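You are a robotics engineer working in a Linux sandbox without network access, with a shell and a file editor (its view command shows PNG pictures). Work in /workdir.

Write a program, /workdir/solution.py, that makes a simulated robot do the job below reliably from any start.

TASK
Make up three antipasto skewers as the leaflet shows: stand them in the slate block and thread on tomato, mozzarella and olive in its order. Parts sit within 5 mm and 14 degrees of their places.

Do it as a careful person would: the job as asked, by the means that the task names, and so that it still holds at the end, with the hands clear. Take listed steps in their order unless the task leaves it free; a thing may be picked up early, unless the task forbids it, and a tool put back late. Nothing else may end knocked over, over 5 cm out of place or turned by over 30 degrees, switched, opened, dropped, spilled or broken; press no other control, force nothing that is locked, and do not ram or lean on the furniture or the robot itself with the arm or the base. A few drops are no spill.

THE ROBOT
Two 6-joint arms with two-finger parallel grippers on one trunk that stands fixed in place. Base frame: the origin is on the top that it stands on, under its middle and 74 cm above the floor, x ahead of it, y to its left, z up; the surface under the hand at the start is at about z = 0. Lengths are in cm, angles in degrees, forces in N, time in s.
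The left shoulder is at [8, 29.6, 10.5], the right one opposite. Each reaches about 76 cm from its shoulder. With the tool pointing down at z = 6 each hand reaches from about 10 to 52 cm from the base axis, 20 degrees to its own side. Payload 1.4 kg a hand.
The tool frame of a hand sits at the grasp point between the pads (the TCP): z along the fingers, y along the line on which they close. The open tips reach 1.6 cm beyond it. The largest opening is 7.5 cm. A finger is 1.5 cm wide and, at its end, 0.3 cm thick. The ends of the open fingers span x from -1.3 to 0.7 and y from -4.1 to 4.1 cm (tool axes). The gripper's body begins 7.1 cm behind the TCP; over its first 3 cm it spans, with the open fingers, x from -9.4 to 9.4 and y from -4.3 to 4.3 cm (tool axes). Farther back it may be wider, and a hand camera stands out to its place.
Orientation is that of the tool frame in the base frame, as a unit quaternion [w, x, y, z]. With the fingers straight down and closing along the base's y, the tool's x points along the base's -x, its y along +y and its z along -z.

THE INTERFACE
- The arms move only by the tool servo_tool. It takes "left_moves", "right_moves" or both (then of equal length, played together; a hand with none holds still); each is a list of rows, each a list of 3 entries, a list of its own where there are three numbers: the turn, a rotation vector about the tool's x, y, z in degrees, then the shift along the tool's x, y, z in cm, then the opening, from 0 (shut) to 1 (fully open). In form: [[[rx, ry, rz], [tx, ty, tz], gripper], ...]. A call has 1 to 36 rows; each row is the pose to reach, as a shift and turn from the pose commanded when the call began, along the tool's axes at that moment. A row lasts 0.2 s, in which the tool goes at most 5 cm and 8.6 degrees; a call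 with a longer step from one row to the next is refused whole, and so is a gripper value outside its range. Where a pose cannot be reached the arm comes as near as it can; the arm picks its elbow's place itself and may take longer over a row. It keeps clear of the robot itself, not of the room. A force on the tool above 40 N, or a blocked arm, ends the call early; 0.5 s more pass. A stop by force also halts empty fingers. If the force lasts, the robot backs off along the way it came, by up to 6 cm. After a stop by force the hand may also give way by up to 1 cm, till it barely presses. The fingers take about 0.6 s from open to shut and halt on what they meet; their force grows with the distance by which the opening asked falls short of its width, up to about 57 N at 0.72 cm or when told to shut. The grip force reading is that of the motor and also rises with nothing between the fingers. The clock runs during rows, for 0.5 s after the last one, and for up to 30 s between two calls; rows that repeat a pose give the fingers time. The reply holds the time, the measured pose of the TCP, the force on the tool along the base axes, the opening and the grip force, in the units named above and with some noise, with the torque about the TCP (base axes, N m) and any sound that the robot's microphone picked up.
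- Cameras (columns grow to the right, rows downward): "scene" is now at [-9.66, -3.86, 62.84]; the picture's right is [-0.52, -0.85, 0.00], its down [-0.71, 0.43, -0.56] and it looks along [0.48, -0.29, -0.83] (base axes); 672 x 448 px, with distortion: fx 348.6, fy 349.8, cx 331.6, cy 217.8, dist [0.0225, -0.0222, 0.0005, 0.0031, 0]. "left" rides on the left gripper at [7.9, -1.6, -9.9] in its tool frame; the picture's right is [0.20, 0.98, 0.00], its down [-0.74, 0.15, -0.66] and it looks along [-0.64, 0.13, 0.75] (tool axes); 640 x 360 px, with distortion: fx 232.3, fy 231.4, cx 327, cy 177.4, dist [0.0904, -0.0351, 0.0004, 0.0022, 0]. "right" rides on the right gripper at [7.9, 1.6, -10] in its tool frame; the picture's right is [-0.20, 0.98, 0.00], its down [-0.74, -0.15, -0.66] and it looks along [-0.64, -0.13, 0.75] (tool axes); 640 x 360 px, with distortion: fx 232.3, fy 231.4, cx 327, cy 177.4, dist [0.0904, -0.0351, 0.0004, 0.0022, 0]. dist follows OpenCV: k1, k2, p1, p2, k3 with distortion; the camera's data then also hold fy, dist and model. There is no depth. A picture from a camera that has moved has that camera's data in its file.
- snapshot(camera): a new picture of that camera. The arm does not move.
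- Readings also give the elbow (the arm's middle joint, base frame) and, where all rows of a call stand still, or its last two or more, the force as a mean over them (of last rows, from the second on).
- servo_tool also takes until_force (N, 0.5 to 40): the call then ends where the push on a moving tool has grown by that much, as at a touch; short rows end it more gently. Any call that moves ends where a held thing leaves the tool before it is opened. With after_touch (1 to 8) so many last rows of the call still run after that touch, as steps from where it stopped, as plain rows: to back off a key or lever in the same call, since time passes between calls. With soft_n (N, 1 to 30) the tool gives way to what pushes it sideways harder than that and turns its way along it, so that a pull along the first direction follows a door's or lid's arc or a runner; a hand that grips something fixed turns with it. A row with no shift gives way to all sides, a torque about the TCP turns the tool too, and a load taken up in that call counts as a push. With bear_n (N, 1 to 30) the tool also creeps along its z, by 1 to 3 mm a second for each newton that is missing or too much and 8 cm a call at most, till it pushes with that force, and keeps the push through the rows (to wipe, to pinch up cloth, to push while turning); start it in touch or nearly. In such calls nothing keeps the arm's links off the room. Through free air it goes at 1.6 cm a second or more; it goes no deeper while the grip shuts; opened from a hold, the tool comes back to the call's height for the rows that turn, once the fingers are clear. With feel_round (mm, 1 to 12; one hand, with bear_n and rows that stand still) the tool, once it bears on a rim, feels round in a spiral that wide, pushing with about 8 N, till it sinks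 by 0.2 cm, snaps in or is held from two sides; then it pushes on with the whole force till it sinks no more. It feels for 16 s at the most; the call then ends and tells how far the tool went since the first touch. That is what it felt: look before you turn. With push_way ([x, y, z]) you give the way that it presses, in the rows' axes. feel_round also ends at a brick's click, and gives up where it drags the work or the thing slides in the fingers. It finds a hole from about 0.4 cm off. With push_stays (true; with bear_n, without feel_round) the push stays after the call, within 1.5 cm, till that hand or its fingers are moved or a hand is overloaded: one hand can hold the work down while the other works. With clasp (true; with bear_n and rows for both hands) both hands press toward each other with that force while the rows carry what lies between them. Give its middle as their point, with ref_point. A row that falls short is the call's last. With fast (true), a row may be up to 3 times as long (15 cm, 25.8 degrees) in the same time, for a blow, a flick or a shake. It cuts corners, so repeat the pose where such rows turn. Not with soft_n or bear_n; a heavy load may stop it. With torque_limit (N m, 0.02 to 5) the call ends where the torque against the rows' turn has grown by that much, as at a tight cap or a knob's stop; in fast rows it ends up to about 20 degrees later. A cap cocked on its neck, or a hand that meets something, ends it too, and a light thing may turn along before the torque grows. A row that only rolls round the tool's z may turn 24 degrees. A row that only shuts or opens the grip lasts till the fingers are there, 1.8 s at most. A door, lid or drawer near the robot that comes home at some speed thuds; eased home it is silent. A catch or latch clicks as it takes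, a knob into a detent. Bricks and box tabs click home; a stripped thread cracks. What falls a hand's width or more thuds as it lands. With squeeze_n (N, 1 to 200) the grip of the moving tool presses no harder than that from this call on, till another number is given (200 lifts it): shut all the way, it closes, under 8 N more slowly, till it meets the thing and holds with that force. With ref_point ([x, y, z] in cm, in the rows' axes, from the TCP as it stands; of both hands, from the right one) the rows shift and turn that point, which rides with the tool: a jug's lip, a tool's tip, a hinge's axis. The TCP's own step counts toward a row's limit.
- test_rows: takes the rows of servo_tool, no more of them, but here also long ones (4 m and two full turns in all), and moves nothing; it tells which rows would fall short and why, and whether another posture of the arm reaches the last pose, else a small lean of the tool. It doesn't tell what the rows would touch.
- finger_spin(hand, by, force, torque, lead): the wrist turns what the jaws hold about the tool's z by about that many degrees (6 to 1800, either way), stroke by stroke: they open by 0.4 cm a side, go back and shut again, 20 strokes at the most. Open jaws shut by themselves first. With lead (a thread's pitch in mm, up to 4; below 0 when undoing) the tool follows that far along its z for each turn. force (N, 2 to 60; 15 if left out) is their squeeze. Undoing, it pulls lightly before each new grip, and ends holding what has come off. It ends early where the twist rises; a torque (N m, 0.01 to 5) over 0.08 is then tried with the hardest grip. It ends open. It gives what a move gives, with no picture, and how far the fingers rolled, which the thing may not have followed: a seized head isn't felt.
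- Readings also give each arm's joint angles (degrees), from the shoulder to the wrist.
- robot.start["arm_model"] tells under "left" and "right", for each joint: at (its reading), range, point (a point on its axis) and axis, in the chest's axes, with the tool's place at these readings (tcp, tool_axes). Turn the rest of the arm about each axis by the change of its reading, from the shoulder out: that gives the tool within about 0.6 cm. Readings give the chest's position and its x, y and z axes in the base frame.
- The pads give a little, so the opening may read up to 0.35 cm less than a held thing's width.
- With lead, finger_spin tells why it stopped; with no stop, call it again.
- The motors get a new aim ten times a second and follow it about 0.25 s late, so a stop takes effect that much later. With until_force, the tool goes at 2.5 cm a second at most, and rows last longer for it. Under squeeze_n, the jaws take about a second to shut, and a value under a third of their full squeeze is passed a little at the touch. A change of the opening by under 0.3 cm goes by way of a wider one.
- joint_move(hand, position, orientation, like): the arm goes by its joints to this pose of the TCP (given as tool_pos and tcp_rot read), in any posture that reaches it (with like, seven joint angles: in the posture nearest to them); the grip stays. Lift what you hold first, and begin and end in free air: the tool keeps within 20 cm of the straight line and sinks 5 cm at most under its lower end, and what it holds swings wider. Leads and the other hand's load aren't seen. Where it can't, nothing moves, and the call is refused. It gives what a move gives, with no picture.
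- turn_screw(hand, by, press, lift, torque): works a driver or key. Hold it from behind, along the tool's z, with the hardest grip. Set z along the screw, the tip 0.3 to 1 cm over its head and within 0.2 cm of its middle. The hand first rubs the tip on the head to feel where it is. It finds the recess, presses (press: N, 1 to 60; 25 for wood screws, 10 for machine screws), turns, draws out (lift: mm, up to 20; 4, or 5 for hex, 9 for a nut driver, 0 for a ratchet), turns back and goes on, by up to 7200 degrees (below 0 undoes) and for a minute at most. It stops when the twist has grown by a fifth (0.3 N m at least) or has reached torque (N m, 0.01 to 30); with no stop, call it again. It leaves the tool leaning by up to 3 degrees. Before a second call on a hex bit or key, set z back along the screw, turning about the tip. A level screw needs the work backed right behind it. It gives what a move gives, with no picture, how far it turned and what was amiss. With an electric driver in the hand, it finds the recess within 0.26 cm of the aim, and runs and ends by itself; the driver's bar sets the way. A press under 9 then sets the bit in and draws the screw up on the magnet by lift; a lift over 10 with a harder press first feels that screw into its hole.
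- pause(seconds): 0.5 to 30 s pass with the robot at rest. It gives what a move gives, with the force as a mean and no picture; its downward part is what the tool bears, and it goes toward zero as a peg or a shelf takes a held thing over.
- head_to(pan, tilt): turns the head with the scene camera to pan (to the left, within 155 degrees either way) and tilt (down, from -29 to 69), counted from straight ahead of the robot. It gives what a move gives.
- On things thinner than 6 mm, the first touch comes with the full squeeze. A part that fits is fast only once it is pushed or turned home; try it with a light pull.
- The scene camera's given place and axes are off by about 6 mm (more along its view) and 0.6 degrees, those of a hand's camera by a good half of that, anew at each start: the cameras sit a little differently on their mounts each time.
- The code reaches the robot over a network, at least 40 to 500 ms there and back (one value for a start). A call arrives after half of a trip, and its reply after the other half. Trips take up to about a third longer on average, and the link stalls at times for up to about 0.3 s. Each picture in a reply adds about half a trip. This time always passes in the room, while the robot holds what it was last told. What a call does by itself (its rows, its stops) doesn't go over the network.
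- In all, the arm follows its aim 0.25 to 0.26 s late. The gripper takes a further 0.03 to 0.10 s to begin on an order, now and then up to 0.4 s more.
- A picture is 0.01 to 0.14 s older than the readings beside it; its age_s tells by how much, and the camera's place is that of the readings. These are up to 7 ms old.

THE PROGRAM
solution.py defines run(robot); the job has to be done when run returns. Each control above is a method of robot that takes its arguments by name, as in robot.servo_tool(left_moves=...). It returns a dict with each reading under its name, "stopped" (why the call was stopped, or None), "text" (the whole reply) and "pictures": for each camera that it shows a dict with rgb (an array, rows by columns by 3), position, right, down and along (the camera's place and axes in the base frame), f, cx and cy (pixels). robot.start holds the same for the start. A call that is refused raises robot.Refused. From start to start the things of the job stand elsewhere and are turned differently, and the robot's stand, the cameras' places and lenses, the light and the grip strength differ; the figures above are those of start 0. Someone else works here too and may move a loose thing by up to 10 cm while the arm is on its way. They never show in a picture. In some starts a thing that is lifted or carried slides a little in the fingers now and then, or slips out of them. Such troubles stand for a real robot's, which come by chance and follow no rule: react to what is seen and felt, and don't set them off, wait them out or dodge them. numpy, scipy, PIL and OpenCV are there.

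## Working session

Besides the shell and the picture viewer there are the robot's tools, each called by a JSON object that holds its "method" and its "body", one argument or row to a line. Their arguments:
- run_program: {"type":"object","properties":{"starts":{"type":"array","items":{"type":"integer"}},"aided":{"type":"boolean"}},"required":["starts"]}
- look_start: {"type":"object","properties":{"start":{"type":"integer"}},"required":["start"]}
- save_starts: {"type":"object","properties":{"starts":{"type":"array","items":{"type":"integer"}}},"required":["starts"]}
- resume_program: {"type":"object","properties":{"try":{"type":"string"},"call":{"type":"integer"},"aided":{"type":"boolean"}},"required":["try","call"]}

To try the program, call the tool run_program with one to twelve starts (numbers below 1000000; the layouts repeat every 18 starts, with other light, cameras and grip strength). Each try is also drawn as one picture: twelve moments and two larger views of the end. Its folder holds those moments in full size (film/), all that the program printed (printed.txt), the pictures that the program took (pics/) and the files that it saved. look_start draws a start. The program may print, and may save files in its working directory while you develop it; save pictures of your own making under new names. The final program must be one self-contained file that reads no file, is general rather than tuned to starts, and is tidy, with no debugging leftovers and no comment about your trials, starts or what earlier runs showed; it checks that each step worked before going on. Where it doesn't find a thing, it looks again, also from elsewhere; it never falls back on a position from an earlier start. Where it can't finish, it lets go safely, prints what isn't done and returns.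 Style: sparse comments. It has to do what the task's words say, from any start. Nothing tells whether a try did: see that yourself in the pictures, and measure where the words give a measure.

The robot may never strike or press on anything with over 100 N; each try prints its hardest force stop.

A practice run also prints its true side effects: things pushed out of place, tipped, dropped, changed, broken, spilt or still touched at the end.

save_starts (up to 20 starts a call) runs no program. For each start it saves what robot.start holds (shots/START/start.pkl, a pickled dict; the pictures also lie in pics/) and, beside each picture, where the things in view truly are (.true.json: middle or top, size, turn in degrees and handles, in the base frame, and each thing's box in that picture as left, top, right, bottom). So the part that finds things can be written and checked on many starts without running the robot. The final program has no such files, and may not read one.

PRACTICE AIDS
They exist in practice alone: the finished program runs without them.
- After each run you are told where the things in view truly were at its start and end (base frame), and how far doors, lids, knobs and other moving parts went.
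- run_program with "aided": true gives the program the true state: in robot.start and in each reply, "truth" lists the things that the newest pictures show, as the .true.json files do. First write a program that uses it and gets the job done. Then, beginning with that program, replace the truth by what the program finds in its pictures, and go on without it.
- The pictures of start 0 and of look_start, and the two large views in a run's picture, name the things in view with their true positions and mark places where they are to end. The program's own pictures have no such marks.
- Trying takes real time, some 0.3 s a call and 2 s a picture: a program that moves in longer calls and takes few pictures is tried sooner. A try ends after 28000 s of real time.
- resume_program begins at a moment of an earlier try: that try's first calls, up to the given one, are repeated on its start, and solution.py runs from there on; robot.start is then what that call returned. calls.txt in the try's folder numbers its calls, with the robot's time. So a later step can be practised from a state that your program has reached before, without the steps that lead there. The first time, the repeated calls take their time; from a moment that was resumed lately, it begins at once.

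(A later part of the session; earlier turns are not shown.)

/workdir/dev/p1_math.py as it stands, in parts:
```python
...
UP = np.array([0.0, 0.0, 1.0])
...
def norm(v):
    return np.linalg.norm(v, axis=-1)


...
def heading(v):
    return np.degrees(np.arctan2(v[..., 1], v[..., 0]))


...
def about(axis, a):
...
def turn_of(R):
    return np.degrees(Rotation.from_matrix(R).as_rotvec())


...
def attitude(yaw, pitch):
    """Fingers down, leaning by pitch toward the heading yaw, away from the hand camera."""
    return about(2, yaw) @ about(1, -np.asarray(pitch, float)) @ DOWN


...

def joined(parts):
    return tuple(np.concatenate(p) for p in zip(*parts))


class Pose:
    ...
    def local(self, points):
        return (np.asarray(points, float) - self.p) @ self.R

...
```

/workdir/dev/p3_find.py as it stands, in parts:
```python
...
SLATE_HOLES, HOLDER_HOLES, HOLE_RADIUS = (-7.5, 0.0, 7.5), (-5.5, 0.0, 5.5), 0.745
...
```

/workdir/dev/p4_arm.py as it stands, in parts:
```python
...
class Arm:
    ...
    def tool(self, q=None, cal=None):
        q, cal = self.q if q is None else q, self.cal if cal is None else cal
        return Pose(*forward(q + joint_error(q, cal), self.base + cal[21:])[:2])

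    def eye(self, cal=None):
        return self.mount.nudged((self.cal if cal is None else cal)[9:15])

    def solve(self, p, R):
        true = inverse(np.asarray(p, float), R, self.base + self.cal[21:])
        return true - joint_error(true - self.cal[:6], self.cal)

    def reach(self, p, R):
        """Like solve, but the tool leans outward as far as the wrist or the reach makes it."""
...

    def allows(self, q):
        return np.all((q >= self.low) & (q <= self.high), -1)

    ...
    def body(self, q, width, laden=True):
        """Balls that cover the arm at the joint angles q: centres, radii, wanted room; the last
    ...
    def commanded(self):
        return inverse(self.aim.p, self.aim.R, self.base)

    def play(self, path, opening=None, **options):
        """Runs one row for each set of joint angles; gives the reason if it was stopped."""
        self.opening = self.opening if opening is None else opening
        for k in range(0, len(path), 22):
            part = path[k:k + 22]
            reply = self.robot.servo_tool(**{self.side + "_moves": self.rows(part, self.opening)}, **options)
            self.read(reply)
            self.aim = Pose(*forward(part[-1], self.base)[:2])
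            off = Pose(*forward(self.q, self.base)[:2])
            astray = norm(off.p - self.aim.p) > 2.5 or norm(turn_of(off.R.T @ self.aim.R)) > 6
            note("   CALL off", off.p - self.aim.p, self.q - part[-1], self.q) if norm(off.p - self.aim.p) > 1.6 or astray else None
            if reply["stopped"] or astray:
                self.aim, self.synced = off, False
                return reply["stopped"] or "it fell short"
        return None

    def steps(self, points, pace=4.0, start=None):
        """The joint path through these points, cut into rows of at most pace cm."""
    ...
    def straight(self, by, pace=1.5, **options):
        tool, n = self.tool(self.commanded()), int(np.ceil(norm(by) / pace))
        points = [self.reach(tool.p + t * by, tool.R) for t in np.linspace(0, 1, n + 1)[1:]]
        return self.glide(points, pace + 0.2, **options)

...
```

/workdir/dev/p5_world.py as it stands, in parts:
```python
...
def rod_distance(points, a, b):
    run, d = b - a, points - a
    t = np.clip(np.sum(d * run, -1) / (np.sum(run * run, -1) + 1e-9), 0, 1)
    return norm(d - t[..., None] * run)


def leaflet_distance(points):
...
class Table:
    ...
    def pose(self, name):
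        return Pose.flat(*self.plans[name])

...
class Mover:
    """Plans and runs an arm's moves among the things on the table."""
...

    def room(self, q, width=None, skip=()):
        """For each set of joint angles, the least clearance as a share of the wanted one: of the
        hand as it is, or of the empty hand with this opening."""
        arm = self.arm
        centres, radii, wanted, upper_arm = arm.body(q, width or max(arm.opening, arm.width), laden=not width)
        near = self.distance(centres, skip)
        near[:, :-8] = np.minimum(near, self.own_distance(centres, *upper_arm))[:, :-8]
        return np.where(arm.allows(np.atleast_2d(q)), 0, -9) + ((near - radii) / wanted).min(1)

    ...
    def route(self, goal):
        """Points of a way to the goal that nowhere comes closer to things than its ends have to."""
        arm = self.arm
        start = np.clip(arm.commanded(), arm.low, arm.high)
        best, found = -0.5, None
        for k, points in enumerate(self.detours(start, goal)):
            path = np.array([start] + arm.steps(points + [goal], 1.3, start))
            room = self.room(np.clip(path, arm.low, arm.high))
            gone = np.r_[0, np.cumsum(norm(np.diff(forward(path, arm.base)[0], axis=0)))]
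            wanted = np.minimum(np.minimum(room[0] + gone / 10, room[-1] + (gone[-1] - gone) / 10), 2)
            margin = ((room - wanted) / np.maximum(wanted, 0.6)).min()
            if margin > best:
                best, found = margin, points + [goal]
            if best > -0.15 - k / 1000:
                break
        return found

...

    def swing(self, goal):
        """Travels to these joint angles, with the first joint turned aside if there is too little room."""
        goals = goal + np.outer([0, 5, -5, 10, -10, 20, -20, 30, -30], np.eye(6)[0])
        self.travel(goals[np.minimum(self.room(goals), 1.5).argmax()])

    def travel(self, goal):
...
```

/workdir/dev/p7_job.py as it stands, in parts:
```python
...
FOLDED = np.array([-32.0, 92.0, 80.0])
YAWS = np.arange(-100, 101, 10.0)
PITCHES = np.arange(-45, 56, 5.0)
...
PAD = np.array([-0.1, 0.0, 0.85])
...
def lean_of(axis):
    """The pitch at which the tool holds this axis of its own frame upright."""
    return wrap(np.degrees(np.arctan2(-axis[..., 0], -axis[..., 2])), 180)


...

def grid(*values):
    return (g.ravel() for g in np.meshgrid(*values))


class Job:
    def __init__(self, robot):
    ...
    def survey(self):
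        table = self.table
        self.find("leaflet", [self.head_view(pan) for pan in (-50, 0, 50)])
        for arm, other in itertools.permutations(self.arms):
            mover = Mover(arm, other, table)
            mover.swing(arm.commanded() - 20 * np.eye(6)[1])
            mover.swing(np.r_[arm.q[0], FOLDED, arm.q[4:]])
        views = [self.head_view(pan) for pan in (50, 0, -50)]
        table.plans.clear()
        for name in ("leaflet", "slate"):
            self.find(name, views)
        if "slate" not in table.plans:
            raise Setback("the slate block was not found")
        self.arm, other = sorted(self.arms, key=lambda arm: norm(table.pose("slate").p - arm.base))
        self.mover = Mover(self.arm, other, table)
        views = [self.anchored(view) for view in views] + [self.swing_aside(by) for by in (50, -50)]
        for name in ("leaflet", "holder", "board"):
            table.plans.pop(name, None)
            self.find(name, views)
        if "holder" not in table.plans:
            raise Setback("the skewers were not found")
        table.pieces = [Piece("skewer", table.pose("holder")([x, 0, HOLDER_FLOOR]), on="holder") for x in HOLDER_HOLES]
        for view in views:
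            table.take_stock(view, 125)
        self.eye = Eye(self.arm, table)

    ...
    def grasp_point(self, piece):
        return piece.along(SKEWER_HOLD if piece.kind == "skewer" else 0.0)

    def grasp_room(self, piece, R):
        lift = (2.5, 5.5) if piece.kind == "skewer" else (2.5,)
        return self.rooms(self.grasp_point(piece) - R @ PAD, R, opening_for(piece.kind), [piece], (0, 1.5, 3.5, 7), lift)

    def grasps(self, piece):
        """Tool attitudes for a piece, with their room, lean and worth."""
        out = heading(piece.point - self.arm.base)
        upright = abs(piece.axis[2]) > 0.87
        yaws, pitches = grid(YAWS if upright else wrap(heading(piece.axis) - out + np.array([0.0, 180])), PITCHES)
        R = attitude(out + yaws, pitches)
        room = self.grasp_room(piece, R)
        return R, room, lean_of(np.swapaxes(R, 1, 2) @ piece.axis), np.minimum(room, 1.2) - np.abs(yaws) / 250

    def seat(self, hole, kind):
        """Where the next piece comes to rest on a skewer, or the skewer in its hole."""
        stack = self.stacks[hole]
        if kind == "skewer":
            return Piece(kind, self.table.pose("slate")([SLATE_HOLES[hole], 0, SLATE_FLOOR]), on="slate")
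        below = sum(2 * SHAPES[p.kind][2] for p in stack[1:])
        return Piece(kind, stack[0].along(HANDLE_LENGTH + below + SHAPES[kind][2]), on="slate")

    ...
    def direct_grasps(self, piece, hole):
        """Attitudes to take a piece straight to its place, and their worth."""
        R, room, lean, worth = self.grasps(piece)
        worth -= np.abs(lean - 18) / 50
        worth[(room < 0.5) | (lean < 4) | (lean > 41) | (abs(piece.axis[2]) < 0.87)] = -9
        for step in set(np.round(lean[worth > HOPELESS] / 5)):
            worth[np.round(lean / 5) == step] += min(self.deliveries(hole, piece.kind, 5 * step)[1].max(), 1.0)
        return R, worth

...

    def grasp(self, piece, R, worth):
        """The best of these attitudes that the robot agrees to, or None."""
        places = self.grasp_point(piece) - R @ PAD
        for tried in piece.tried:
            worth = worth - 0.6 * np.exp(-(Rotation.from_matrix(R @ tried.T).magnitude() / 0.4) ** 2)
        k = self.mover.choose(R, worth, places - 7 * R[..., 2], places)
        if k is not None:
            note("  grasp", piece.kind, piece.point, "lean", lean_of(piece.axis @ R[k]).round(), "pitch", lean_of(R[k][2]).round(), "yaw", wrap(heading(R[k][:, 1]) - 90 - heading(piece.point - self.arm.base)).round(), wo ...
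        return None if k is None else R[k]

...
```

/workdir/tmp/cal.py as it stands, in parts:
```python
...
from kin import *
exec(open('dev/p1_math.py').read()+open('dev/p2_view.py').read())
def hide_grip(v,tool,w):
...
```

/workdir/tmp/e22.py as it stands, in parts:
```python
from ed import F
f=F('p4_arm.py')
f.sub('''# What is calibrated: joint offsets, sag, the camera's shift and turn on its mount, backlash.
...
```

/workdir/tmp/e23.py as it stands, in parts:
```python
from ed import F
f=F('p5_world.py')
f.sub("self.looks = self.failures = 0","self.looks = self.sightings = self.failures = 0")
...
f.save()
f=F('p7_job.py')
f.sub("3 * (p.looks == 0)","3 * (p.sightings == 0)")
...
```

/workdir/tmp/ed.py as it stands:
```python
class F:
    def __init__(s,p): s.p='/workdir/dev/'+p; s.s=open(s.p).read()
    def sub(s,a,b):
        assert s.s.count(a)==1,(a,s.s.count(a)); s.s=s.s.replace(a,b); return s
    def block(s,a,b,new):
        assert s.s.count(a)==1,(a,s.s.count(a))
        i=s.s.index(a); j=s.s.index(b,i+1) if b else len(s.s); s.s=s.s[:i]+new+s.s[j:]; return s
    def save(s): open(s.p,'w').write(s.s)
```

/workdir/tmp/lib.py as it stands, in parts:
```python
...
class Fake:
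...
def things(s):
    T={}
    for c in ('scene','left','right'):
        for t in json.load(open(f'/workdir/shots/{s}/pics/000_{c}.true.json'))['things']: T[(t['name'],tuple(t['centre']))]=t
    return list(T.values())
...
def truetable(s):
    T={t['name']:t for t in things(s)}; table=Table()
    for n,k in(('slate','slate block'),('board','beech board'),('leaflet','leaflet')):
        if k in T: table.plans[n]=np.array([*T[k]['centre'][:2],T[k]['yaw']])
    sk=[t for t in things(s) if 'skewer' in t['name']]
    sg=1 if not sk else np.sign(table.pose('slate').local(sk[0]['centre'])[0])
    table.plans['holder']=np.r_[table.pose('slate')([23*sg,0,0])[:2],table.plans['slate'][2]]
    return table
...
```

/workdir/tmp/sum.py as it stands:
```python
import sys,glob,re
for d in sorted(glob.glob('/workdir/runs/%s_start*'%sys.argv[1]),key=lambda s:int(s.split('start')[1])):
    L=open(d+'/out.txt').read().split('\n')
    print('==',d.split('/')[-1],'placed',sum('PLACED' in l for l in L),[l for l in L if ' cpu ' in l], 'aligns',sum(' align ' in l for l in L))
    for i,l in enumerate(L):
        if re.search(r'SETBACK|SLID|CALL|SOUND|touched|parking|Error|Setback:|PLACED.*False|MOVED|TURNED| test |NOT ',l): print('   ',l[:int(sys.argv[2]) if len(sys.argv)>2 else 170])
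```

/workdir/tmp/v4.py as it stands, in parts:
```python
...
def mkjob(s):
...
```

```bash
cd /workdir && python3 tmp/sum.py 023 && head -30 runs/023_start125/out.txt
```

```text
== 023_start112 placed 12 ['425 cpu 102.077179021 pictures 119'] aligns 20
    148     test right hand would fall short: row 4, 5 (row 4: the arm would meet the robot's body; short by 1.8 cm and 1.0 degrees; no clear posture reaches the last pose fr
    149     test right hand would fall short: row 9 (row 9: the arm would meet the robot's body; short by 1.6 cm and 4.0 degrees; no clear posture reaches the last pose from 
    238 SETBACK the mozzarella is no longer where it was
    306 parking 4.93 [22.31 -1.57  2.91] [0. 0. 1.] [-0.71 -0.   -0.7 ]
    380    CALL off [ 0.31 -0.   -1.7 ] [ 1.41  2.13  2.13 -5.09  0.28 -0.77] [-35.36  -6.9  141.22  71.99   8.33  20.73]
    382     test right hand would fall short: row 1, 2, 3, 4, 5, 6, 7, 8, 9 (row 1: the arm would meet the robot's body; short by 1.1 cm and 6.0 degrees; another posture of t
    383 parking 4.6 [17.39 -2.28  3.24] [ 0.01 -0.    1.  ] [ 0.42 -0.   -0.91]
    384    CALL off [-1.12  0.22 -1.53] [ 2.77 -2.09  4.86 -2.69 -1.37  0.03] [ 29.78 -12.93  97.38  82.22  16.19  48.41]
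== 023_start125 placed 11 ['595 cpu 128.269437099 pictures 175'] aligns 17
    216 SLID mozzarella 9 18 12 18 [-0.05  0.35 -0.4 ] 0.0
    217 parking 4.0 [29.29 35.69  2.28] [ 0.04 -0.08  1.  ] [ 0.71 -0.01 -0.71]
    221 SLID mozzarella 9 17 14 14 [0.01 0.29 0.99] 1.0
    270    CALL off [-0.84 -0.24 -2.34] [ 0.11  1.34  1.49  0.27 -0.42  0.3 ] [16.64 43.93 69.74 26.66  1.65 -0.51]
    279 parking 4.72 [28.89 34.69  1.77] [ 0.01 -0.    1.  ] [-0.71 -0.   -0.7 ]
    283 SLID mozzarella 11 14 15 17 [-0.02  0.04 -0.01] 1.0
    375 SETBACK there is no room to grasp the olive
    397 SETBACK there is no room to grasp the olive
    419 SETBACK there is no room to grasp the olive
    441 SETBACK there is no room to grasp the olive
    469 SETBACK there is no room to grasp the olive
    497 SETBACK there is no room to grasp the olive
    519 SETBACK there is no room to grasp the olive
    541 SETBACK there is no room to grasp the olive
    569 SETBACK there is no room to grasp the olive
    591 SETBACK there is no room to grasp the olive
    591 NOT DONE there is no room to grasp the olive
6 find leaflet [  52.     -1.5  -145.75] 0.73 [  50.81   -1.42 -146.51] 0.95 75
16 find leaflet [  48.5    1.  -154.5] 0.85 [  48.44    1.39 -155.13] 0.98 83
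16 find slate [36.  27.5 48. ] 0.83 [35.96 27.21 45.73] 0.97 196
16     anchor 171 203 [-0.03  0.47 -0.06]
16     anchor 134 134 [-0.03  0.03 -0.22]
16     anchor 59 59 [-0.25 -0.13 -0.27]
19     anchor 16 18 [0.09 0.31 0.02]
22     anchor 197 203 [ 0.01  0.26 -0.04]
22 find leaflet [  49.    1. -154.] 0.82 [  48.5     0.94 -155.07] 0.98 83
22 find holder [20. 11. 44.] 0.82 [20.16 10.99 45.8 ] 0.88 92
22 find board [54.  42.5 44. ] 0.84 [54.05 42.62 45.86] 0.92 116
25       searched slate 191 191 [ 0.25  0.35 -0.07]
25     sight slate 191 191 1.7
28     sight slate 177 177 0.8
28     sight holder 86 86 0.7
31     sight slate 150 150 1.3
34     sight slate 158 157 2.2
34     sight holder 80 80 1.2
34       audit slate [-0.1   0.09] 0.1 leaflet [0.27 0.19] -0.7 board [-0.65  0.11] 0.3 [3, 3, 3]
35   grasp skewer [20.08 10.99  0.6 ] lean 20.0 pitch 20.0 yaw 0.0 2.16
37     sight slate 136 136 2.3
37     sight holder 89 89 2.2
37       audit slate [-0.09  0.09] 0.1 leaflet [0.27 0.19] -0.7 [3, 3, 3]
37 track skewer 32 33 True [ 0.05 -0.04  0.  ] [20.14 10.95  0.6 ] 0.0 (array([20.2, 11. ,  7.3]), 0)
39     sight slate 93 93 1.9
39     sight holder 82 82 1.5
39       audit slate [-0.1   0.09] 0.1 leaflet [0.27 0.19] -0.7 [3, 3, 3]
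39 track skewer 31 33 True [ 0.   -0.01  0.  ] [20.13 10.94  0.6 ] 0.0 (array([20.2, 11. ,  7.3]), 0)
43     sight slate 77 77 1.4
43     sight holder 42 42 1.1
```

View /workdir/runs/023_start125/film.png

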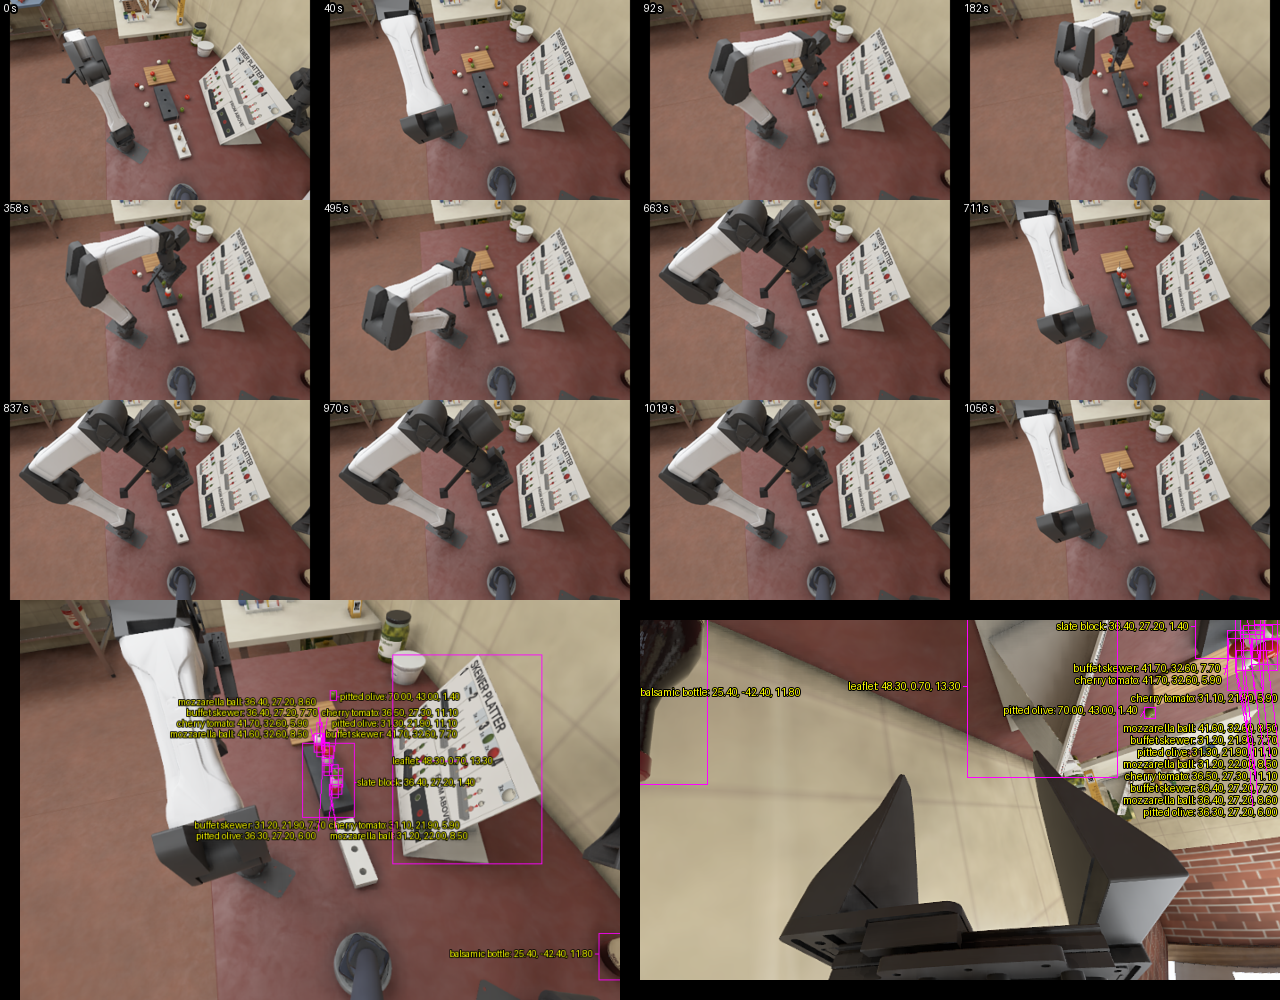

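```bash
cd /workdir && head -20 runs/023_start125/calls.txt | cut -c1-200; grep -n "examine" runs/023_start125/out.txt | tail -14 | cut -c1-200; cat tmp/v6.py; ls runs/023_start125/pics | head -20
```

```text
1 2.3 s head_to
2 2.6 s snapshot
3 4.8 s head_to
4 5.1 s snapshot
5 7.4 s head_to
6 7.7 s snapshot
7 10.8 s servo_tool
8 13.1 s servo_tool
9 16.2 s servo_tool
10 18.5 s servo_tool
11 19.8 s head_to
12 20.1 s snapshot
13 22.4 s head_to
14 22.7 s snapshot
15 24.9 s head_to
16 25.2 s snapshot
17 31.3 s servo_tool
18 33.5 s head_to
19 33.9 s snapshot
20 38.1 s servo_tool
412:532 examine olive True [70.18 43.15  1.55] [-0.02  0.12  0.99] 0.59 [0. 0. 1.] (array([70. , 43. ,  1.4]), 0)
414:535 examine olive True [70.18 43.15  1.55] [ 0.06 -1.    0.07] 0.55 [-0.  0.  1.] (array([70. , 43. ,  1.4]), 0)
416:538 examine olive True [70.18 43.15  1.55] [-0.56  0.81 -0.19] 0.15 [-0. -0.  1.] (array([70. , 43. ,  1.4]), 0)
418:541 examine olive True [69.95 42.96  1.51] [-0.03  0.08  1.  ] 0.86 [-0.  0.  1.] (array([70. , 43. ,  1.4]), 0)
424:554 examine olive True [70.16 43.12  1.54] [-0.05  0.06  1.  ] 0.46 [0. 0. 1.] (array([70. , 43. ,  1.4]), 0)
426:557 examine olive True [70.16 43.12  1.54] [ 0.06 -1.    0.03] 0.58 [0. 0. 1.] (array([70. , 43. ,  1.4]), 0)
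428:560 examine olive True [70.16 43.12  1.54] [-0.88 -0.45 -0.15] 0.21 [-0. -0.  1.] (array([70. , 43. ,  1.4]), 0)
430:563 examine olive True [70.24 43.17  1.62] [-0.02  0.1   0.99] 0.68 [0. 0. 1.] (array([70. , 43. ,  1.4]), 0)
432:566 examine olive True [70.24 43.17  1.62] [-0.89 -0.43 -0.17] 0.19 [-0. -0.  1.] (array([70. , 43. ,  1.4]), 0)
434:569 examine olive True [70.22 43.11  1.6 ] [-0.02  0.09  1.  ] 0.34 [0. 0. 1.] (array([70. , 43. ,  1.4]), 0)
440:582 examine olive True [70.18 43.11  1.55] [-0.06  0.08  1.  ] 0.48 [ 0. -0.  1.] (array([70. , 43. ,  1.4]), 0)
442:585 examine olive True [70.18 43.11  1.55] [ 0.04 -1.    0.02] 0.6 [0. 0. 1.] (array([70. , 43. ,  1.4]), 0)
444:588 examine olive True [70.18 43.11  1.55] [-0.54  0.83 -0.11] 0.17 [-0. -0.  1.] (array([70. , 43. ,  1.4]), 0)
446:591 examine olive True [70.23 43.11  1.67] [-0.03  0.1   0.99] 0.83 [0. 0. 1.] (array([70. , 43. ,  1.4]), 0)
from lib import *
# run:n,run:n ... [scale] [cols]  whole shots
ims=[]
for a in sys.argv[1].split(','):
    run,n=a.split(':'); run=run.replace('/','_start'); n=int(n)
    T=pickle.load(open(f'/workdir/runs/{run}/truths.pkl','rb')); calls=[n for n,_ in T]
    i=int(np.argmin(np.abs(np.array(calls)-n))); name=shotnames(run)[i]
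    K=[k for k in kept(run) if k['shot']==i+1]
    v=keptview(run,K[0]) if K else View(loadpic(run,name)); im=cv2.resize(bgr(v),(640,360)) if not K else bgr(v)
    for k in K: draw(im,v.project(Piece(k['kind'],k['point'],k['axis'],on=k.get('on')).edges(v.pose.p)[0]))
    cv2.putText(im,'%s:%d'%(run[9:],calls[i]),(4,20),0,.7,(0,255,255),2); ims.append(im)
tile(ims,int(sys.argv[3]) if len(sys.argv)>3 else 2,'tmp/a.png',float(sys.argv[2]) if len(sys.argv)>2 else 1)
000_left.json
000_left.png
000_right.json
000_right.png
000_scene.json
000_scene.png
002_scene.json
002_scene.png
004_scene.json
004_scene.png
006_scene.json
006_scene.png
014_scene.json
014_scene.png
016_scene.json
016_scene.png
018_scene.json
018_scene.png
022_scene.json
022_scene.png
```

```bash
cd /workdir && cat > tmp/v8.py <<'EOF'
from v4 import *
for s in (17,125,5,6,0,1,2,3,4,7,8,9,10,11,12,13,14,15,16,112,113,115,118,120):
    job=Job(Fake(s)); table=truetable(s)
    if 'leaflet' not in table.plans: print(s,'no leaflet'); continue
    table.plans={'leaflet':table.plans['leaflet']}
    out=[]
    for arm,other in itertools.permutations(job.arms):
        m=Mover(arm,other,table); q=arm.q
        c,r,w,_=arm.body(q,arm.width); d=leaflet_distance(table.pose('leaflet').local(c[0]))-r
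        path=np.array(arm.steps([q-20*np.eye(6)[1],np.r_[q[0],FOLDED,q[4:]]],1.0)); c2,r,w,_=arm.body(path,arm.width); d2=leaflet_distance(table.pose('leaflet').local(c2))-r
        out.append('%s tcp %s gap %.1f at %s; on plain fold %.1f'%(arm.side,arm.tool().p,d.min(),table.pose('leaflet').local(c[0,d.argmin()]),d2.min()) if d2.min()<6 else '')
    print(s,table.plans['leaflet'],*out)
EOF
PYTHONPATH=$PYTHONPATH:tmp python3 tmp/v8.py
```

```text
17 [  50.6   -2.2 -147. ]  right tcp [ 38.95 -21.92  12.26] gap -1.9 at [17.53  6.35 17.6 ]; on plain fold -1.8
125 [  50.6   -2.2 -147. ]  right tcp [ 38.94 -21.94  12.26] gap -1.9 at [17.55  6.36 17.6 ]; on plain fold -1.8
5 [  55.3   -1.6 -136. ]  right tcp [ 30.78 -29.52  12.57] gap 5.5 at [27.72  5.33 19.75]; on plain fold 5.8
6 [  60.6    5.9 -130. ]  right tcp [ 38.97 -21.98  12.15] gap 4.0 at [26.15  4.58 19.24]; on plain fold 4.2
0 [ 59.9 -15.3 -49. ]  
1 [ 54.4 -22.4 -90. ]  right tcp [ 39.75 -29.44  12.13] gap 5.0 at [12.1  -6.29 19.07]; on plain fold 5.8
2 [ 65.1  -7.5 -56. ]  
3 [ 52.3  -1.2 -39. ] left tcp [38.88 22.01 12.52] gap -1.4 at [-20.68   6.87  17.86]; on plain fold -1.3 
4 [ 60.5 -21.3 -78. ]  
7 [ -0.2 -51.1 138. ]  right tcp [ 18.88 -63.04  11.79] gap 0.5 at [-14.7    0.17  22.39]; on plain fold 1.0
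8 [ 69.2 -13.  -26. ]  
9 [ 54.6  -5.8 -45. ] left tcp [38.86 22.03 13.29] gap 2.0 at [-23.2    9.28  18.57]; on plain fold 2.2 
10 [ 55.4   2.2 -36. ] left tcp [30.9  29.48 11.75] gap 4.5 at [-26.41   8.54  19.07]; on plain fold 4.7 
11 [ 58.2  -7.3 -41. ]  
12 no leaflet
13 [ 56.5   1.8 -62. ] left tcp [38.62 22.08 15.07] gap 1.0 at [-21.54   0.61  22.86]; on plain fold 1.8 
14 [ 55.2  -0.4 -33. ] left tcp [38.32 22.12 14.34] gap -0.6 at [-21.08   7.33  19.58]; on plain fold -0.5 
15 no leaflet
16 [ 55.3 -31.  -92. ]  
112 [ 60.5 -21.3 -78. ]  
113 [  55.3   -1.6 -136. ]  right tcp [ 30.78 -29.5   12.58] gap 5.5 at [27.7   5.3  19.76]; on plain fold 5.8
115 [ -0.2 -51.1 138. ]  right tcp [ 18.89 -63.05  11.81] gap 0.4 at [-14.62   0.25  22.38]; on plain fold 0.9
118 [ 55.4   2.2 -36. ] left tcp [30.9  29.46 11.73] gap 4.4 at [-26.39   8.52  19.05]; on plain fold 4.7 
120 [ 65.8  -9.1 -48. ]  
```

```bash
cd /workdir && grep -n "grasp\|SETBACK\|PLACED\|parking" runs/021_start125/out.txt | cut -c1-150 | tail -32; echo; grep -n "grasp\|PLACED\|parking" runs/023_start125/out.txt | cut -c1-150 | tail -22; grep -n "grasp tomato" runs/021_start113/out.txt
```

```text
166:189   grasp mozzarella [30.35 34.86  1.19] lean 20.0 pitch 20.0 yaw 0.0 2.16
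187:215 PLACED mozzarella 0
191:219   grasp mozzarella [39.25 44.61  1.27] lean -45.0 pitch 45.0 yaw 29.0 2.17
198:223 SETBACK something is in the way of the mozzarella
204:235   grasp mozzarella [67.42 49.05  1.33] lean 45.0 pitch 45.0 yaw 0.0 2.02
207:237 SETBACK the mozzarella is no longer where it was
214:250   grasp mozzarella [39.29 44.62  1.27] lean -45.0 pitch 45.0 yaw 26.0 2.18
221:254 SETBACK something is in the way of the mozzarella
227:266   grasp mozzarella [67.45 49.03  1.33] lean 45.0 pitch 45.0 yaw 0.0 2.02
230:268 SETBACK the mozzarella is no longer where it was
236:281   grasp mozzarella [67.45 49.06  1.3 ] lean 45.0 pitch 45.0 yaw 0.0 2.0
242:292 parking 4.59 [29.91 34.45  1.58] [-0.01  0.    1.  ] [-0.7   0.   -0.71]
251:305   grasp mozzarella [30.55 34.89  1.18] lean 20.0 pitch 20.0 yaw 0.0 2.16
272:329 PLACED mozzarella 1
276:333   grasp mozzarella [39.27 44.6   1.27] lean -50.0 pitch 40.0 yaw 31.0 2.08
285:342 parking 3.26 [30.75 35.14  1.63] [ 0.01 -0.18  0.98] [ 0.77 -0.01 -0.64]
293:354   grasp mozzarella [30.58 35.01  1.19] lean 20.0 pitch 20.0 yaw 0.0 2.16
314:376 PLACED mozzarella 2
318:380   grasp olive [37.1  16.76  1.34] lean 15.0 pitch 15.0 yaw 0.0 2.14
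336:399 PLACED olive 0
340:403   grasp tomato [39.66 48.59  1.25] lean 20.0 pitch 20.0 yaw 0.0 2.16
358:424 PLACED tomato 1
363:430 SETBACK there is no room to grasp the olive
379:458 SETBACK the bore of the olive could not be seen
395:486 SETBACK the bore of the olive could not be seen
411:514 SETBACK the bore of the olive could not be seen
427:542 SETBACK the bore of the olive could not be seen
443:570 SETBACK the bore of the olive could not be seen
459:598 SETBACK the bore of the olive could not be seen
475:626 SETBACK the bore of the olive could not be seen
491:654 SETBACK the bore of the olive could not be seen
507:682 SETBACK the bore of the olive could not be seen

190:217 parking 4.0 [29.29 35.69  2.28] [ 0.04 -0.08  1.  ] [ 0.71 -0.01 -0.71]
199:229   grasp mozzarella [29.06 35.    1.17] lean 20.0 pitch 20.0 yaw 0.0 2.16
220:250 PLACED mozzarella 1
234:269   grasp mozzarella [66.46 49.25  1.35] lean 45.0 pitch 45.0 yaw 0.0 2.04
241:279 parking 4.72 [28.89 34.69  1.77] [ 0.01 -0.    1.  ] [-0.71 -0.   -0.7 ]
250:291   grasp mozzarella [29.89 35.03  1.17] lean 20.0 pitch 20.0 yaw 0.0 2.16
271:311 PLACED mozzarella 2
275:315   grasp olive [36.09 16.89  1.35] lean 15.0 pitch 15.0 yaw 0.0 2.14
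293:335 PLACED olive 0
297:339   grasp tomato [38.74 48.77  1.18] lean 20.0 pitch 20.0 yaw 0.0 2.16
318:363 PLACED tomato 1
327:375 SETBACK there is no room to grasp the olive
339:397 SETBACK there is no room to grasp the olive
351:419 SETBACK there is no room to grasp the olive
363:441 SETBACK there is no room to grasp the olive
379:469 SETBACK there is no room to grasp the olive
395:497 SETBACK there is no room to grasp the olive
407:519 SETBACK there is no room to grasp the olive
419:541 SETBACK there is no room to grasp the olive
435:569 SETBACK there is no room to grasp the olive
447:591 SETBACK there is no room to grasp the olive
448:591 NOT DONE there is no room to grasp the olive
97:111   grasp tomato [49.86 30.32  1.32] lean 20.0 pitch 20.0 yaw 20.0 2.08
144:164   grasp tomato [63.35 42.75  1.3 ] lean 30.0 pitch 30.0 yaw 0.0 1.96
386:502   grasp tomato [72.43 41.76  1.29] lean 50.0 pitch 50.0 yaw 0.0 1.9
398:525   grasp tomato [42.17 50.5   2.5 ] lean 20.0 pitch 20.0 yaw 0.0 2.16
```

```bash
cd /workdir && cat > tmp/v9.py <<'EOF'
from v4 import *
for s,xy in ((17,(70,43)),(5,(72.5,40.7)),(17,(66.1,49))):
  job=mkjob(s); arm=job.arm; table=job.table
  for h in range(3): job.stacks[h].append(job.seat(h,'skewer'))
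  p=min(table.pieces,key=lambda p:norm(p.point[:2]-xy))
  table.pieces=[p]+[st[0] for st in job.stacks]
  print(s,p.kind,p.point,table.pose('board').local(p.point),arm.mount.p,arm.base)
  for d4 in (-5,-2.5,0,2.5,5):
    arm.cal[:]=0; slate=table.pose('slate').p; q=arm.solve(slate+10*UP,attitude(heading(slate-arm.base),15)); p0=arm.tool(q).p
    arm.cal[3]=d4; arm.cal[21:]=p0-arm.tool(q).p
    out=[]
    for rolls in ([0],[-10,10],[-20,20],[-30,30],[-40,40]):
        yaws,pitches,ro=grid(np.arange(-40,41,5.),np.arange(30,70,1.),np.array(rolls,float))
        R=attitude(heading(p.point-arm.base)+yaws,pitches)@about(2,ro)
        room=job.grasp_room(p,R); k=room.argmax()
        out.append('%.2f y%d p%d r%d'%(room[k],yaws[k],pitches[k],ro[k]))
    print('  q4 off',d4,arm.cal[21:],*out,sep=' | ')
EOF
PYTHONPATH=$PYTHONPATH:tmp python3 tmp/v9.py
```

```text
17 olive [70.  43.   1.4] [-10.89  10.04   1.4 ] [  7.9   -1.55 -10.05] [ 6.  30.  10.5]
  q4 off | -5 | [-2.11  0.19 -0.26] | -0.15 y-5 p49 r0 | 0.47 y25 p52 r-10 | 0.49 y0 p48 r-20 | -0.19 y-5 p47 r30 | -0.73 y-10 p46 r40
  q4 off | -2.5 | [-1.06  0.1  -0.11] | 0.47 y5 p46 r0 | 0.91 y30 p50 r-10 | 0.58 y-10 p45 r20 | -0.06 y5 p44 r-30 | -0.57 y-10 p43 r40
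  q4 off | 0 | [0. 0. 0.] | 0.88 y0 p44 r0 | 1.33 y0 p43 r-10 | 0.64 y-15 p43 r20 | 0.03 y-10 p42 r30 | -0.45 y-10 p41 r40
  q4 off | 2.5 | [ 1.06 -0.1   0.06] | 1.29 y0 p42 r0 | 1.42 y-5 p42 r-10 | 0.71 y-20 p41 r20 | 0.13 y10 p40 r-30 | -0.27 y-10 p38 r40
  q4 off | 5 | [ 2.12 -0.2   0.08] | 1.43 y-20 p41 r0 | 1.42 y-15 p41 r-10 | 0.83 y5 p38 r-20 | 0.28 y-15 p37 r30 | -0.13 y-20 p36 r40
5 tomato [72.5 40.7  1.3] [-10.89  20.14   1.3 ] [ 7.86 -1.6  -9.98] [ 6.  30.  10.5]
  q4 off | -5 | [-2.11  0.19 -0.26] | -0.29 y5 p54 r0 | 0.21 y5 p53 r-10 | -0.32 y0 p53 r20 | -1.23 y5 p52 r-30 | -1.96 y20 p51 r-40
  q4 off | -2.5 | [-1.06  0.1  -0.11] | 0.34 y0 p51 r0 | 0.61 y10 p51 r-10 | -0.24 y10 p50 r-20 | -1.10 y-5 p49 r30 | -1.80 y-15 p48 r40
  q4 off | 0 | [0. 0. 0.] | 0.95 y-5 p48 r0 | 0.81 y10 p48 r-10 | -0.18 y-5 p48 r20 | -1.01 y0 p47 r-30 | -1.68 y-10 p46 r40
  q4 off | 2.5 | [ 1.06 -0.1   0.06] | 0.95 y0 p48 r0 | 0.83 y-5 p47 r-10 | -0.08 y-5 p45 r20 | -0.86 y-10 p44 r30 | -1.49 y15 p43 r-40
  q4 off | 5 | [ 2.12 -0.2   0.08] | 0.95 y0 p48 r0 | 0.85 y-20 p46 r-10 | -0.00 y0 p43 r-20 | -0.75 y-5 p42 r30 | -1.35 y-15 p41 r40
17 mozzarella [66.1 49.   1.3] [-12.37   3.04   1.3 ] [  7.9   -1.55 -10.05] [ 6.  30.  10.5]
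  q4 off | -5 | [-2.11  0.19 -0.26] | 1.01 y-5 p43 r0 | 0.92 y0 p43 r-10 | 0.07 y0 p42 r-20 | -0.65 y-15 p41 r30 | -1.22 y-20 p40 r40
  q4 off | -2.5 | [-1.06  0.1  -0.11] | 1.41 y10 p41 r0 | 0.97 y15 p41 r-10 | 0.15 y0 p40 r-20 | -0.53 y10 p39 r-30 | -1.08 y20 p38 r-40
  q4 off | 0 | [0. 0. 0.] | 1.92 y0 p38 r0 | 1.05 y-10 p38 r10 | 0.24 y-5 p38 r-20 | -0.41 y0 p37 r-30 | -0.84 y15 p35 r-40
  q4 off | 2.5 | [ 1.06 -0.1   0.06] | 1.94 y-5 p36 r0 | 1.11 y0 p36 r-10 | 0.39 y10 p35 r-20 | -0.28 y-25 p35 r30 | -0.68 y20 p33 r-40
  q4 off | 5 | [ 2.12 -0.2   0.08] | 1.96 y-5 p34 r0 | 1.17 y-10 p34 r10 | 0.49 y10 p33 r-20 | -0.07 y10 p32 r-30 | -0.51 y25 p31 r-40
```

```bash
cd /workdir && cat > tmp/e24.py <<'EOF'
from ed import F
f=F('p4_arm.py')
f.sub("norm(off.p - self.aim.p) > 2.5 or norm(turn_of(off.R.T @ self.aim.R)) > 6","norm(off.p - self.aim.p) > 3.5 or norm(turn_of(off.R.T @ self.aim.R)) > 7")
f.sub("> 1.6 or astray else None","> 2.2 or astray else None")
f.save()
f=F('p1_math.py')
f.sub('''def joined(parts):''','''def grid(*values):
    return (g.ravel() for g in np.meshgrid(*values))


def joined(parts):''')
f.save()
f=F('p5_world.py')
f.sub('''    def swing(self, goal):''','''    def escape(self):
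        """Lifts the hand a little, or moves it aside where that gains room sooner."""
        arm, tool = self.arm, self.arm.tool()
        ways = attitude(*grid(np.arange(0, 360, 20.0), [90, 120, 150, 180]))[..., 2]
        rooms = [self.room([arm.reach(tool.p + d * way, tool.R) for way in ways]).clip(-3, 3) for d in (1, 2, 4, 7)]
        arm.straight(7 * ways[np.argmax(np.mean(rooms, 0) + 0.5 * ways[:, 2])])

    def swing(self, goal):''')
f.sub("self.travel(goals[np.minimum(self.room(goals), 1.5).argmax()])","self.travel(goals[np.minimum(self.room(goals), 2.5).argmax()])")
f.sub("return np.where(arm.allows(np.atleast_2d(q)), 0, -9) +","return np.where(arm.allows(np.atleast_2d(q), slack), 0, -9) +")
f.sub("def room(self, q, width=None, skip=()):","def room(self, q, width=None, skip=(), slack=0):")
f.sub("room = self.room(np.clip(path, arm.low, arm.high))","room = self.room(path, slack=4)")
f.sub("tool.R) for way in ways]).clip(-3, 3) for d in (1, 2, 4, 7)]","tool.R) for way in ways], slack=4) for d in (1, 2, 4, 7)]")
f.sub("np.argmax(np.mean(rooms, 0) + 0.5","np.argmax(np.minimum(rooms, 3).mean(0) + 0.5")
f.save()
f=F('p4_arm.py')
f.sub('''    def allows(self, q):
        return np.all((q >= self.low) & (q <= self.high), -1)''','''    def allows(self, q, slack=0):
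        return np.all((q >= self.low - slack) & (q <= self.high + slack), -1)''')
f.save()
f=F('p7_job.py')
f.sub('''def grid(*values):
    return (g.ravel() for g in np.meshgrid(*values))


''','')
f.sub("            mover.swing(arm.commanded() - 20 * np.eye(6)[1])\n","            mover.escape()\n")
f.block("    def grasps(self, piece):","    def seat(",'''    def square_grasps(self, piece):
        """Attitudes in which the fingers close level and across a piece's bore."""
        out = heading(piece.point - self.arm.base)
        yaws = out + YAWS if abs(piece.axis[2]) > 0.87 else heading(piece.axis) + np.array([0.0, 180])
        return attitude(*grid(yaws, PITCHES))

    def odd_grasps(self, piece):
        """Attitudes of any kind in which the arm reaches a piece."""
        yaws, pitches, rolls = self.mover.random.uniform([-180, -45, -20], [180, 58, 20], (100000, 3)).T
        R = attitude(yaws, pitches) @ about(2, rolls)
        return R[self.arm.allows(self.arm.solve(self.grasp_point(piece) - R @ PAD, R))][:2500]

    def rated(self, piece, R):
        """Room, lean and worth of grasps, which is less with the wrist turned or the arm stretched."""
        q, room = self.arm.solve(self.grasp_point(piece) - R @ PAD, R), self.grasp_room(piece, R)
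        worth = np.minimum(room, 1.2) - np.abs(q[:, 5]) / 250 + np.minimum(q[:, 2] - 36, 0) / 30
        for tried in piece.tried:
            worth -= 0.6 * np.exp(-(Rotation.from_matrix(R @ tried.T).magnitude() / 0.4) ** 2)
        return room, lean_of(piece.axis @ R), worth

''')
f.sub('''        R, room, lean, worth = self.grasps(piece)
        worth -= np.abs(lean - 18) / 50''','''        R = self.square_grasps(piece)
        room, lean, worth = self.rated(piece, R)
        worth -= np.abs(lean - 18) / 50''')
f.block('''        R, room, lean, worth = self.grasps(piece)
        return R, worth + np.where''',"    def grasp(self",'''        R = np.r_[self.square_grasps(piece), self.odd_grasps(piece)]
        room, lean, worth = self.rated(piece, R)
        skew = np.abs(R[..., 1] @ piece.axis)
        worth += np.where((lean > -58) & (lean < 61) & (skew < 0.26), 2 - np.abs(lean - 10) / 60, 0)
        return R, worth - np.abs(R[:, 2, 1]) - np.minimum(skew, 1 - skew) - 9 * (room < 0.1)

''')
f.sub('''        for tried in piece.tried:
            worth = worth - 0.6 * np.exp(-(Rotation.from_matrix(R @ tried.T).magnitude() / 0.4) ** 2)
''','')
f.save()
EOF
PYTHONPATH=$PYTHONPATH:tmp python3 tmp/e24.py && python3 dev/build.py xbase.py && cat > tmp/v8.py <<'EOF'
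from v4 import *
rng=np.random.default_rng(1)
for s in (17,125,17,5,6,1,3,3,7,7,9,10,13,14,14):
    job=Job(Fake(s)); true=truetable(s); table=Table()
    table.plans={'leaflet':true.plans['leaflet']+rng.normal(0,[.7,.7,1])}
    tall=[(np.r_[t['centre'][:2],0],np.r_[t['centre'][:2],2*t['centre'][2]],5) for t in things(s) if any(k in t['name'] for k in('jar','tub','bottle'))]
    tall+=[(true.pose('holder')([x,0,0]),true.pose('holder')([x,0,14]),.3) for x in HOLDER_HOLES]
    out=[]
    for arm,other in itertools.permutations(job.arms):
        m=Mover(arm,other,table); path=[arm.q]
        def play(p,arm=arm):
            path.extend(p); arm.q=p[-1]; arm.aim=arm.tool()
        arm.play=play; p0=arm.tool().p
        m.escape(); d=arm.tool().p-p0; n=len(path)
        m.swing(np.r_[arm.q[0],FOLDED,arm.q[4:]])
        c,r,w,_=arm.body(np.array(path),arm.width); d2=(leaflet_distance(true.pose('leaflet').local(c))-r).min(1)
        d3=min((rod_distance(c,a,b)-rr-r).min() for a,b,rr in tall)
        if d2.min()<6 or d3<6: out.append('%s esc %s dq1 %.0f gaps %s then %.1f tall %.1f'%(arm.side,d,arm.q[0]-path[0][0],d2[:n],d2[n:].min(),d3))
    print(s,*out)
EOF
PYTHONPATH=$PYTHONPATH:tmp python3 tmp/v8.py; PYTHONPATH=$PYTHONPATH:tmp python3 tmp/v7.py 4 5 17 | cut -c1-100
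```

```text
17 right esc [ 3.03 -5.25  3.5 ] dq1 -8 gaps [-1.91 -0.61  0.7   1.95  3.19  4.35] then 3.3 tall 5.8
125 right esc [ 3.03 -5.25  3.5 ] dq1 -8 gaps [-1.9  -0.6   0.71  1.96  3.2   4.36] then 3.3 tall 5.8
17 right esc [ 3.03 -5.25  3.5 ] dq1 -8 gaps [-1.91 -0.61  0.7   1.95  3.19  4.35] then 3.3 tall 5.8
5 right esc [0. 0. 7.] dq1 0 gaps [5.52 5.52 5.52 5.52 5.81 6.33] then 8.5 tall 3.1
6 right esc [-2.68 -2.25  6.06] dq1 -3 gaps [3.95 4.64 5.33 6.16 7.16 8.09] then 10.3 tall 7.6
1 right esc [0. 0. 7.] dq1 0 gaps [ 5.03  5.72  6.95  7.91  9.16 10.41] then 13.6 tall 14.6
3 left esc [1.05 5.97 3.5 ] dq1 9 gaps [-1.36 -0.16  1.13  2.38  3.63  4.89] then 5.3 tall 0.4 right esc [0. 0. 7.] dq1 -0 gaps [17.66 18.35 19.47 20.37 21.49 22.61] then 24.8 tall 5.3
3 left esc [1.05 5.97 3.5 ] dq1 9 gaps [-1.36 -0.16  1.13  2.38  3.63  4.89] then 5.3 tall 0.4 right esc [0. 0. 7.] dq1 -0 gaps [17.66 18.35 19.47 20.37 21.49 22.61] then 24.8 tall 5.3
7 right esc [2.68 2.25 6.06] dq1 5 gaps [0.46 1.66 2.87 3.54 4.09 4.86] then 5.2 tall 10.9
7 right esc [2.68 2.25 6.06] dq1 5 gaps [0.46 1.66 2.87 3.54 4.09 4.86] then 5.2 tall 10.9
9 left esc [-0.61  3.45  6.06] dq1 5 gaps [2.02 2.84 3.76 4.62 5.53 6.38] then 7.2 tall 1.4 right esc [0. 0. 7.] dq1 -0 gaps [15.65 16.56 17.71 18.63 19.78 20.93] then 23.6 tall 5.8
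10 left esc [0. 0. 7.] dq1 0 gaps [4.45 4.52 4.6  4.68 4.77 5.21] then 6.9 tall 2.0 right esc [-0.  0.  7.] dq1 0 gaps [22.14 22.84 23.74 24.84 25.95 27.  ] then 28.9 tall 5.3
13 left esc [-3.5  -0.    6.06] dq1 -1 gaps [0.98 2.71 4.44 5.9  7.61 9.04] then 12.4 tall 2.6 right esc [0. 0. 7.] dq1 -0 gaps [17.01 17.71 18.65 19.86 21.07 22.28] then 25.2 tall 5.4
14 left esc [-1.05  5.97  3.5 ] dq1 9 gaps [-0.62  0.65  1.98  3.3   4.56  5.81] then 6.3 tall 1.9 right esc [0. 0. 7.] dq1 0 gaps [20.49 21.19 22.08 23.17 24.23 25.  ] then 26.8 tall 5.2
14 left esc [1.05 5.97 3.5 ] dq1 9 gaps [-0.62  0.7   1.99  3.29  4.56  5.81] then 6.3 tall 1.8 right esc [0. 0. 7.] dq1 0 gaps [20.49 21.19 22.08 23.17 24.23 25.  ] then 26.8 tall 5.2
4 | olive | [ 13.4 -30.7   1.4] | r 7 | direct -9.0 (0) moving 2.4 (129) | az -110 sl 5 clr 1.3 room
4 | olive | [ 19.6 -35.    1.4] | r 14 | direct 1.9 (35) moving 2.7 (844) | az 26 sl 27 clr 3.0 room
5 | tomato | [63.8 42.2  1.3] | r 59 | direct 2.0 (16) moving 2.9 (1180) | az 5 sl 52 clr 2.8 room 3
5 | tomato | [72.5 40.7  1.3] | r 67 | direct -9.0 (0) moving 2.2 (265) | az 5 sl 62 clr 2.5 room 3.
5 | olive | [62.2 30.1  1.4] | r 56 | direct 2.1 (36) moving 3.0 (1514) | az 6 sl 47 clr 3.1 room 3.
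17 | mozzarella | [66.1 49.   1.3] | r 63 | direct 1.7 (2) moving 2.7 (548) | az 5 sl 57 clr 2.0 roo
17 | olive | [70.  43.   1.4] | r 65 | direct -9.0 (0) moving 2.4 (631) | az 5 sl 62 clr 1.4 room 5.
```

```bash
cd /workdir && cat > tmp/v10.py <<'EOF'
from v4 import *
for s in range(18):
    job=mkjob(s); j0=Job(Fake(s))
    out=[]
    for t in things(s):
        if any(k in t['name'] for k in('jar','tub','bottle')):
            c=np.array(t['centre']); a,b=c*[1,1,0],c*[1,1,2]; r=t['size'][0]/2
            g=[(rod_distance(x.body(x.q,7.5)[0][0],a+r*UP*0,b-r*UP*.6)-r-x.body(x.q,7.5)[1]).min() for x in j0.arms]
            out.append('%s %s%s gapL %.0f R %.0f | food %.0f slate %.0f'%(t['name'].split()[-1],c[:2],np.array(t['size']) if s<3 else '',*g,min(norm((p.point-c)[:2]) for p in job.table.pieces),norm((job.table.pose('slate').p-c)[:2])))
    print(s,job.arm.side,*out,sep='  ;  ')
EOF
PYTHONPATH=$PYTHONPATH:tmp python3 tmp/v10.py
```

```text
0  ;  right  ;  tub [38.  30.9][12.  12.   7.6] gapL 3 R 50 | food 28 slate 58  ;  jar [27.9 42.1][10.2 10.2 16. ] gapL 13 R 62 | food 37 slate 70
1  ;  right  ;  jar [69.5 30. ][10.2 10.2 16. ] gapL 16 R 53 | food 34 slate 70  ;  tub [68.7 15. ][12.  12.   7.6] gapL 20 R 40 | food 26 slate 58
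2  ;  right  ;  tub [38.  30.9][12.  12.   7.6] gapL 3 R 50 | food 29 slate 58  ;  jar [27.9 42.1][10.2 10.2 16. ] gapL 3 R 62 | food 39 slate 70
3  ;  right  ;  tub [38.  30.9] gapL 2 R 50 | food 35 slate 58  ;  jar [27.9 42.1] gapL 13 R 62 | food 45 slate 70
4  ;  right  ;  jar [69.5 30. ] gapL 16 R 53 | food 33 slate 70  ;  tub [68.7 15. ] gapL 20 R 40 | food 26 slate 58
5  ;  left  ;  bottle [ 25.4 -42.4] gapL 69 R 5 | food 50 slate 70
6  ;  left  ;  bottle [ 25.4 -42.4] gapL 71 R 10 | food 50 slate 70
7  ;  right  ;  tub [ 25.7 -87.5] gapL 107 R 16 | food 30 slate 58
8  ;  right  ;  tub [38.  30.9] gapL 4 R 50 | food 28 slate 58  ;  jar [27.9 42.1] gapL 3 R 62 | food 37 slate 70
9  ;  right  ;  tub [38.  30.9] gapL 3 R 50 | food 31 slate 58  ;  jar [27.9 42.1] gapL 13 R 62 | food 41 slate 70
10  ;  right  ;  tub [38.  30.9] gapL 3 R 50 | food 32 slate 58  ;  jar [27.9 42.1] gapL 3 R 62 | food 43 slate 70
11  ;  right  ;  tub [34.4 34.4] gapL 1 R 54 | food 28 slate 58  ;  jar [24.4 45.6] gapL 7 R 66 | food 39 slate 70
12  ;  right  ;  tub [38.  30.9] gapL 2 R 50 | food 30 slate 58  ;  jar [27.9 42.1] gapL 13 R 62 | food 41 slate 70
13  ;  right  ;  tub [38.  30.9] gapL 5 R 50 | food 31 slate 58  ;  jar [27.9 42.1] gapL 13 R 62 | food 42 slate 70
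14  ;  right  ;  tub [38.  30.9] gapL 4 R 50 | food 37 slate 58  ;  jar [27.9 42.1] gapL 13 R 62 | food 47 slate 70
15  ;  right  ;  tub [38.  30.9] gapL 4 R 61 | food 30 slate 58  ;  jar [27.9 42.1] gapL 3 R 68 | food 38 slate 70
16  ;  right  ;  jar [69.5 30. ] gapL 17 R 53 | food 34 slate 70  ;  tub [68.7 15. ] gapL 21 R 40 | food 27 slate 58
17  ;  left  ;  bottle [ 25.4 -42.4] gapL 71 R 10 | food 50 slate 70
```

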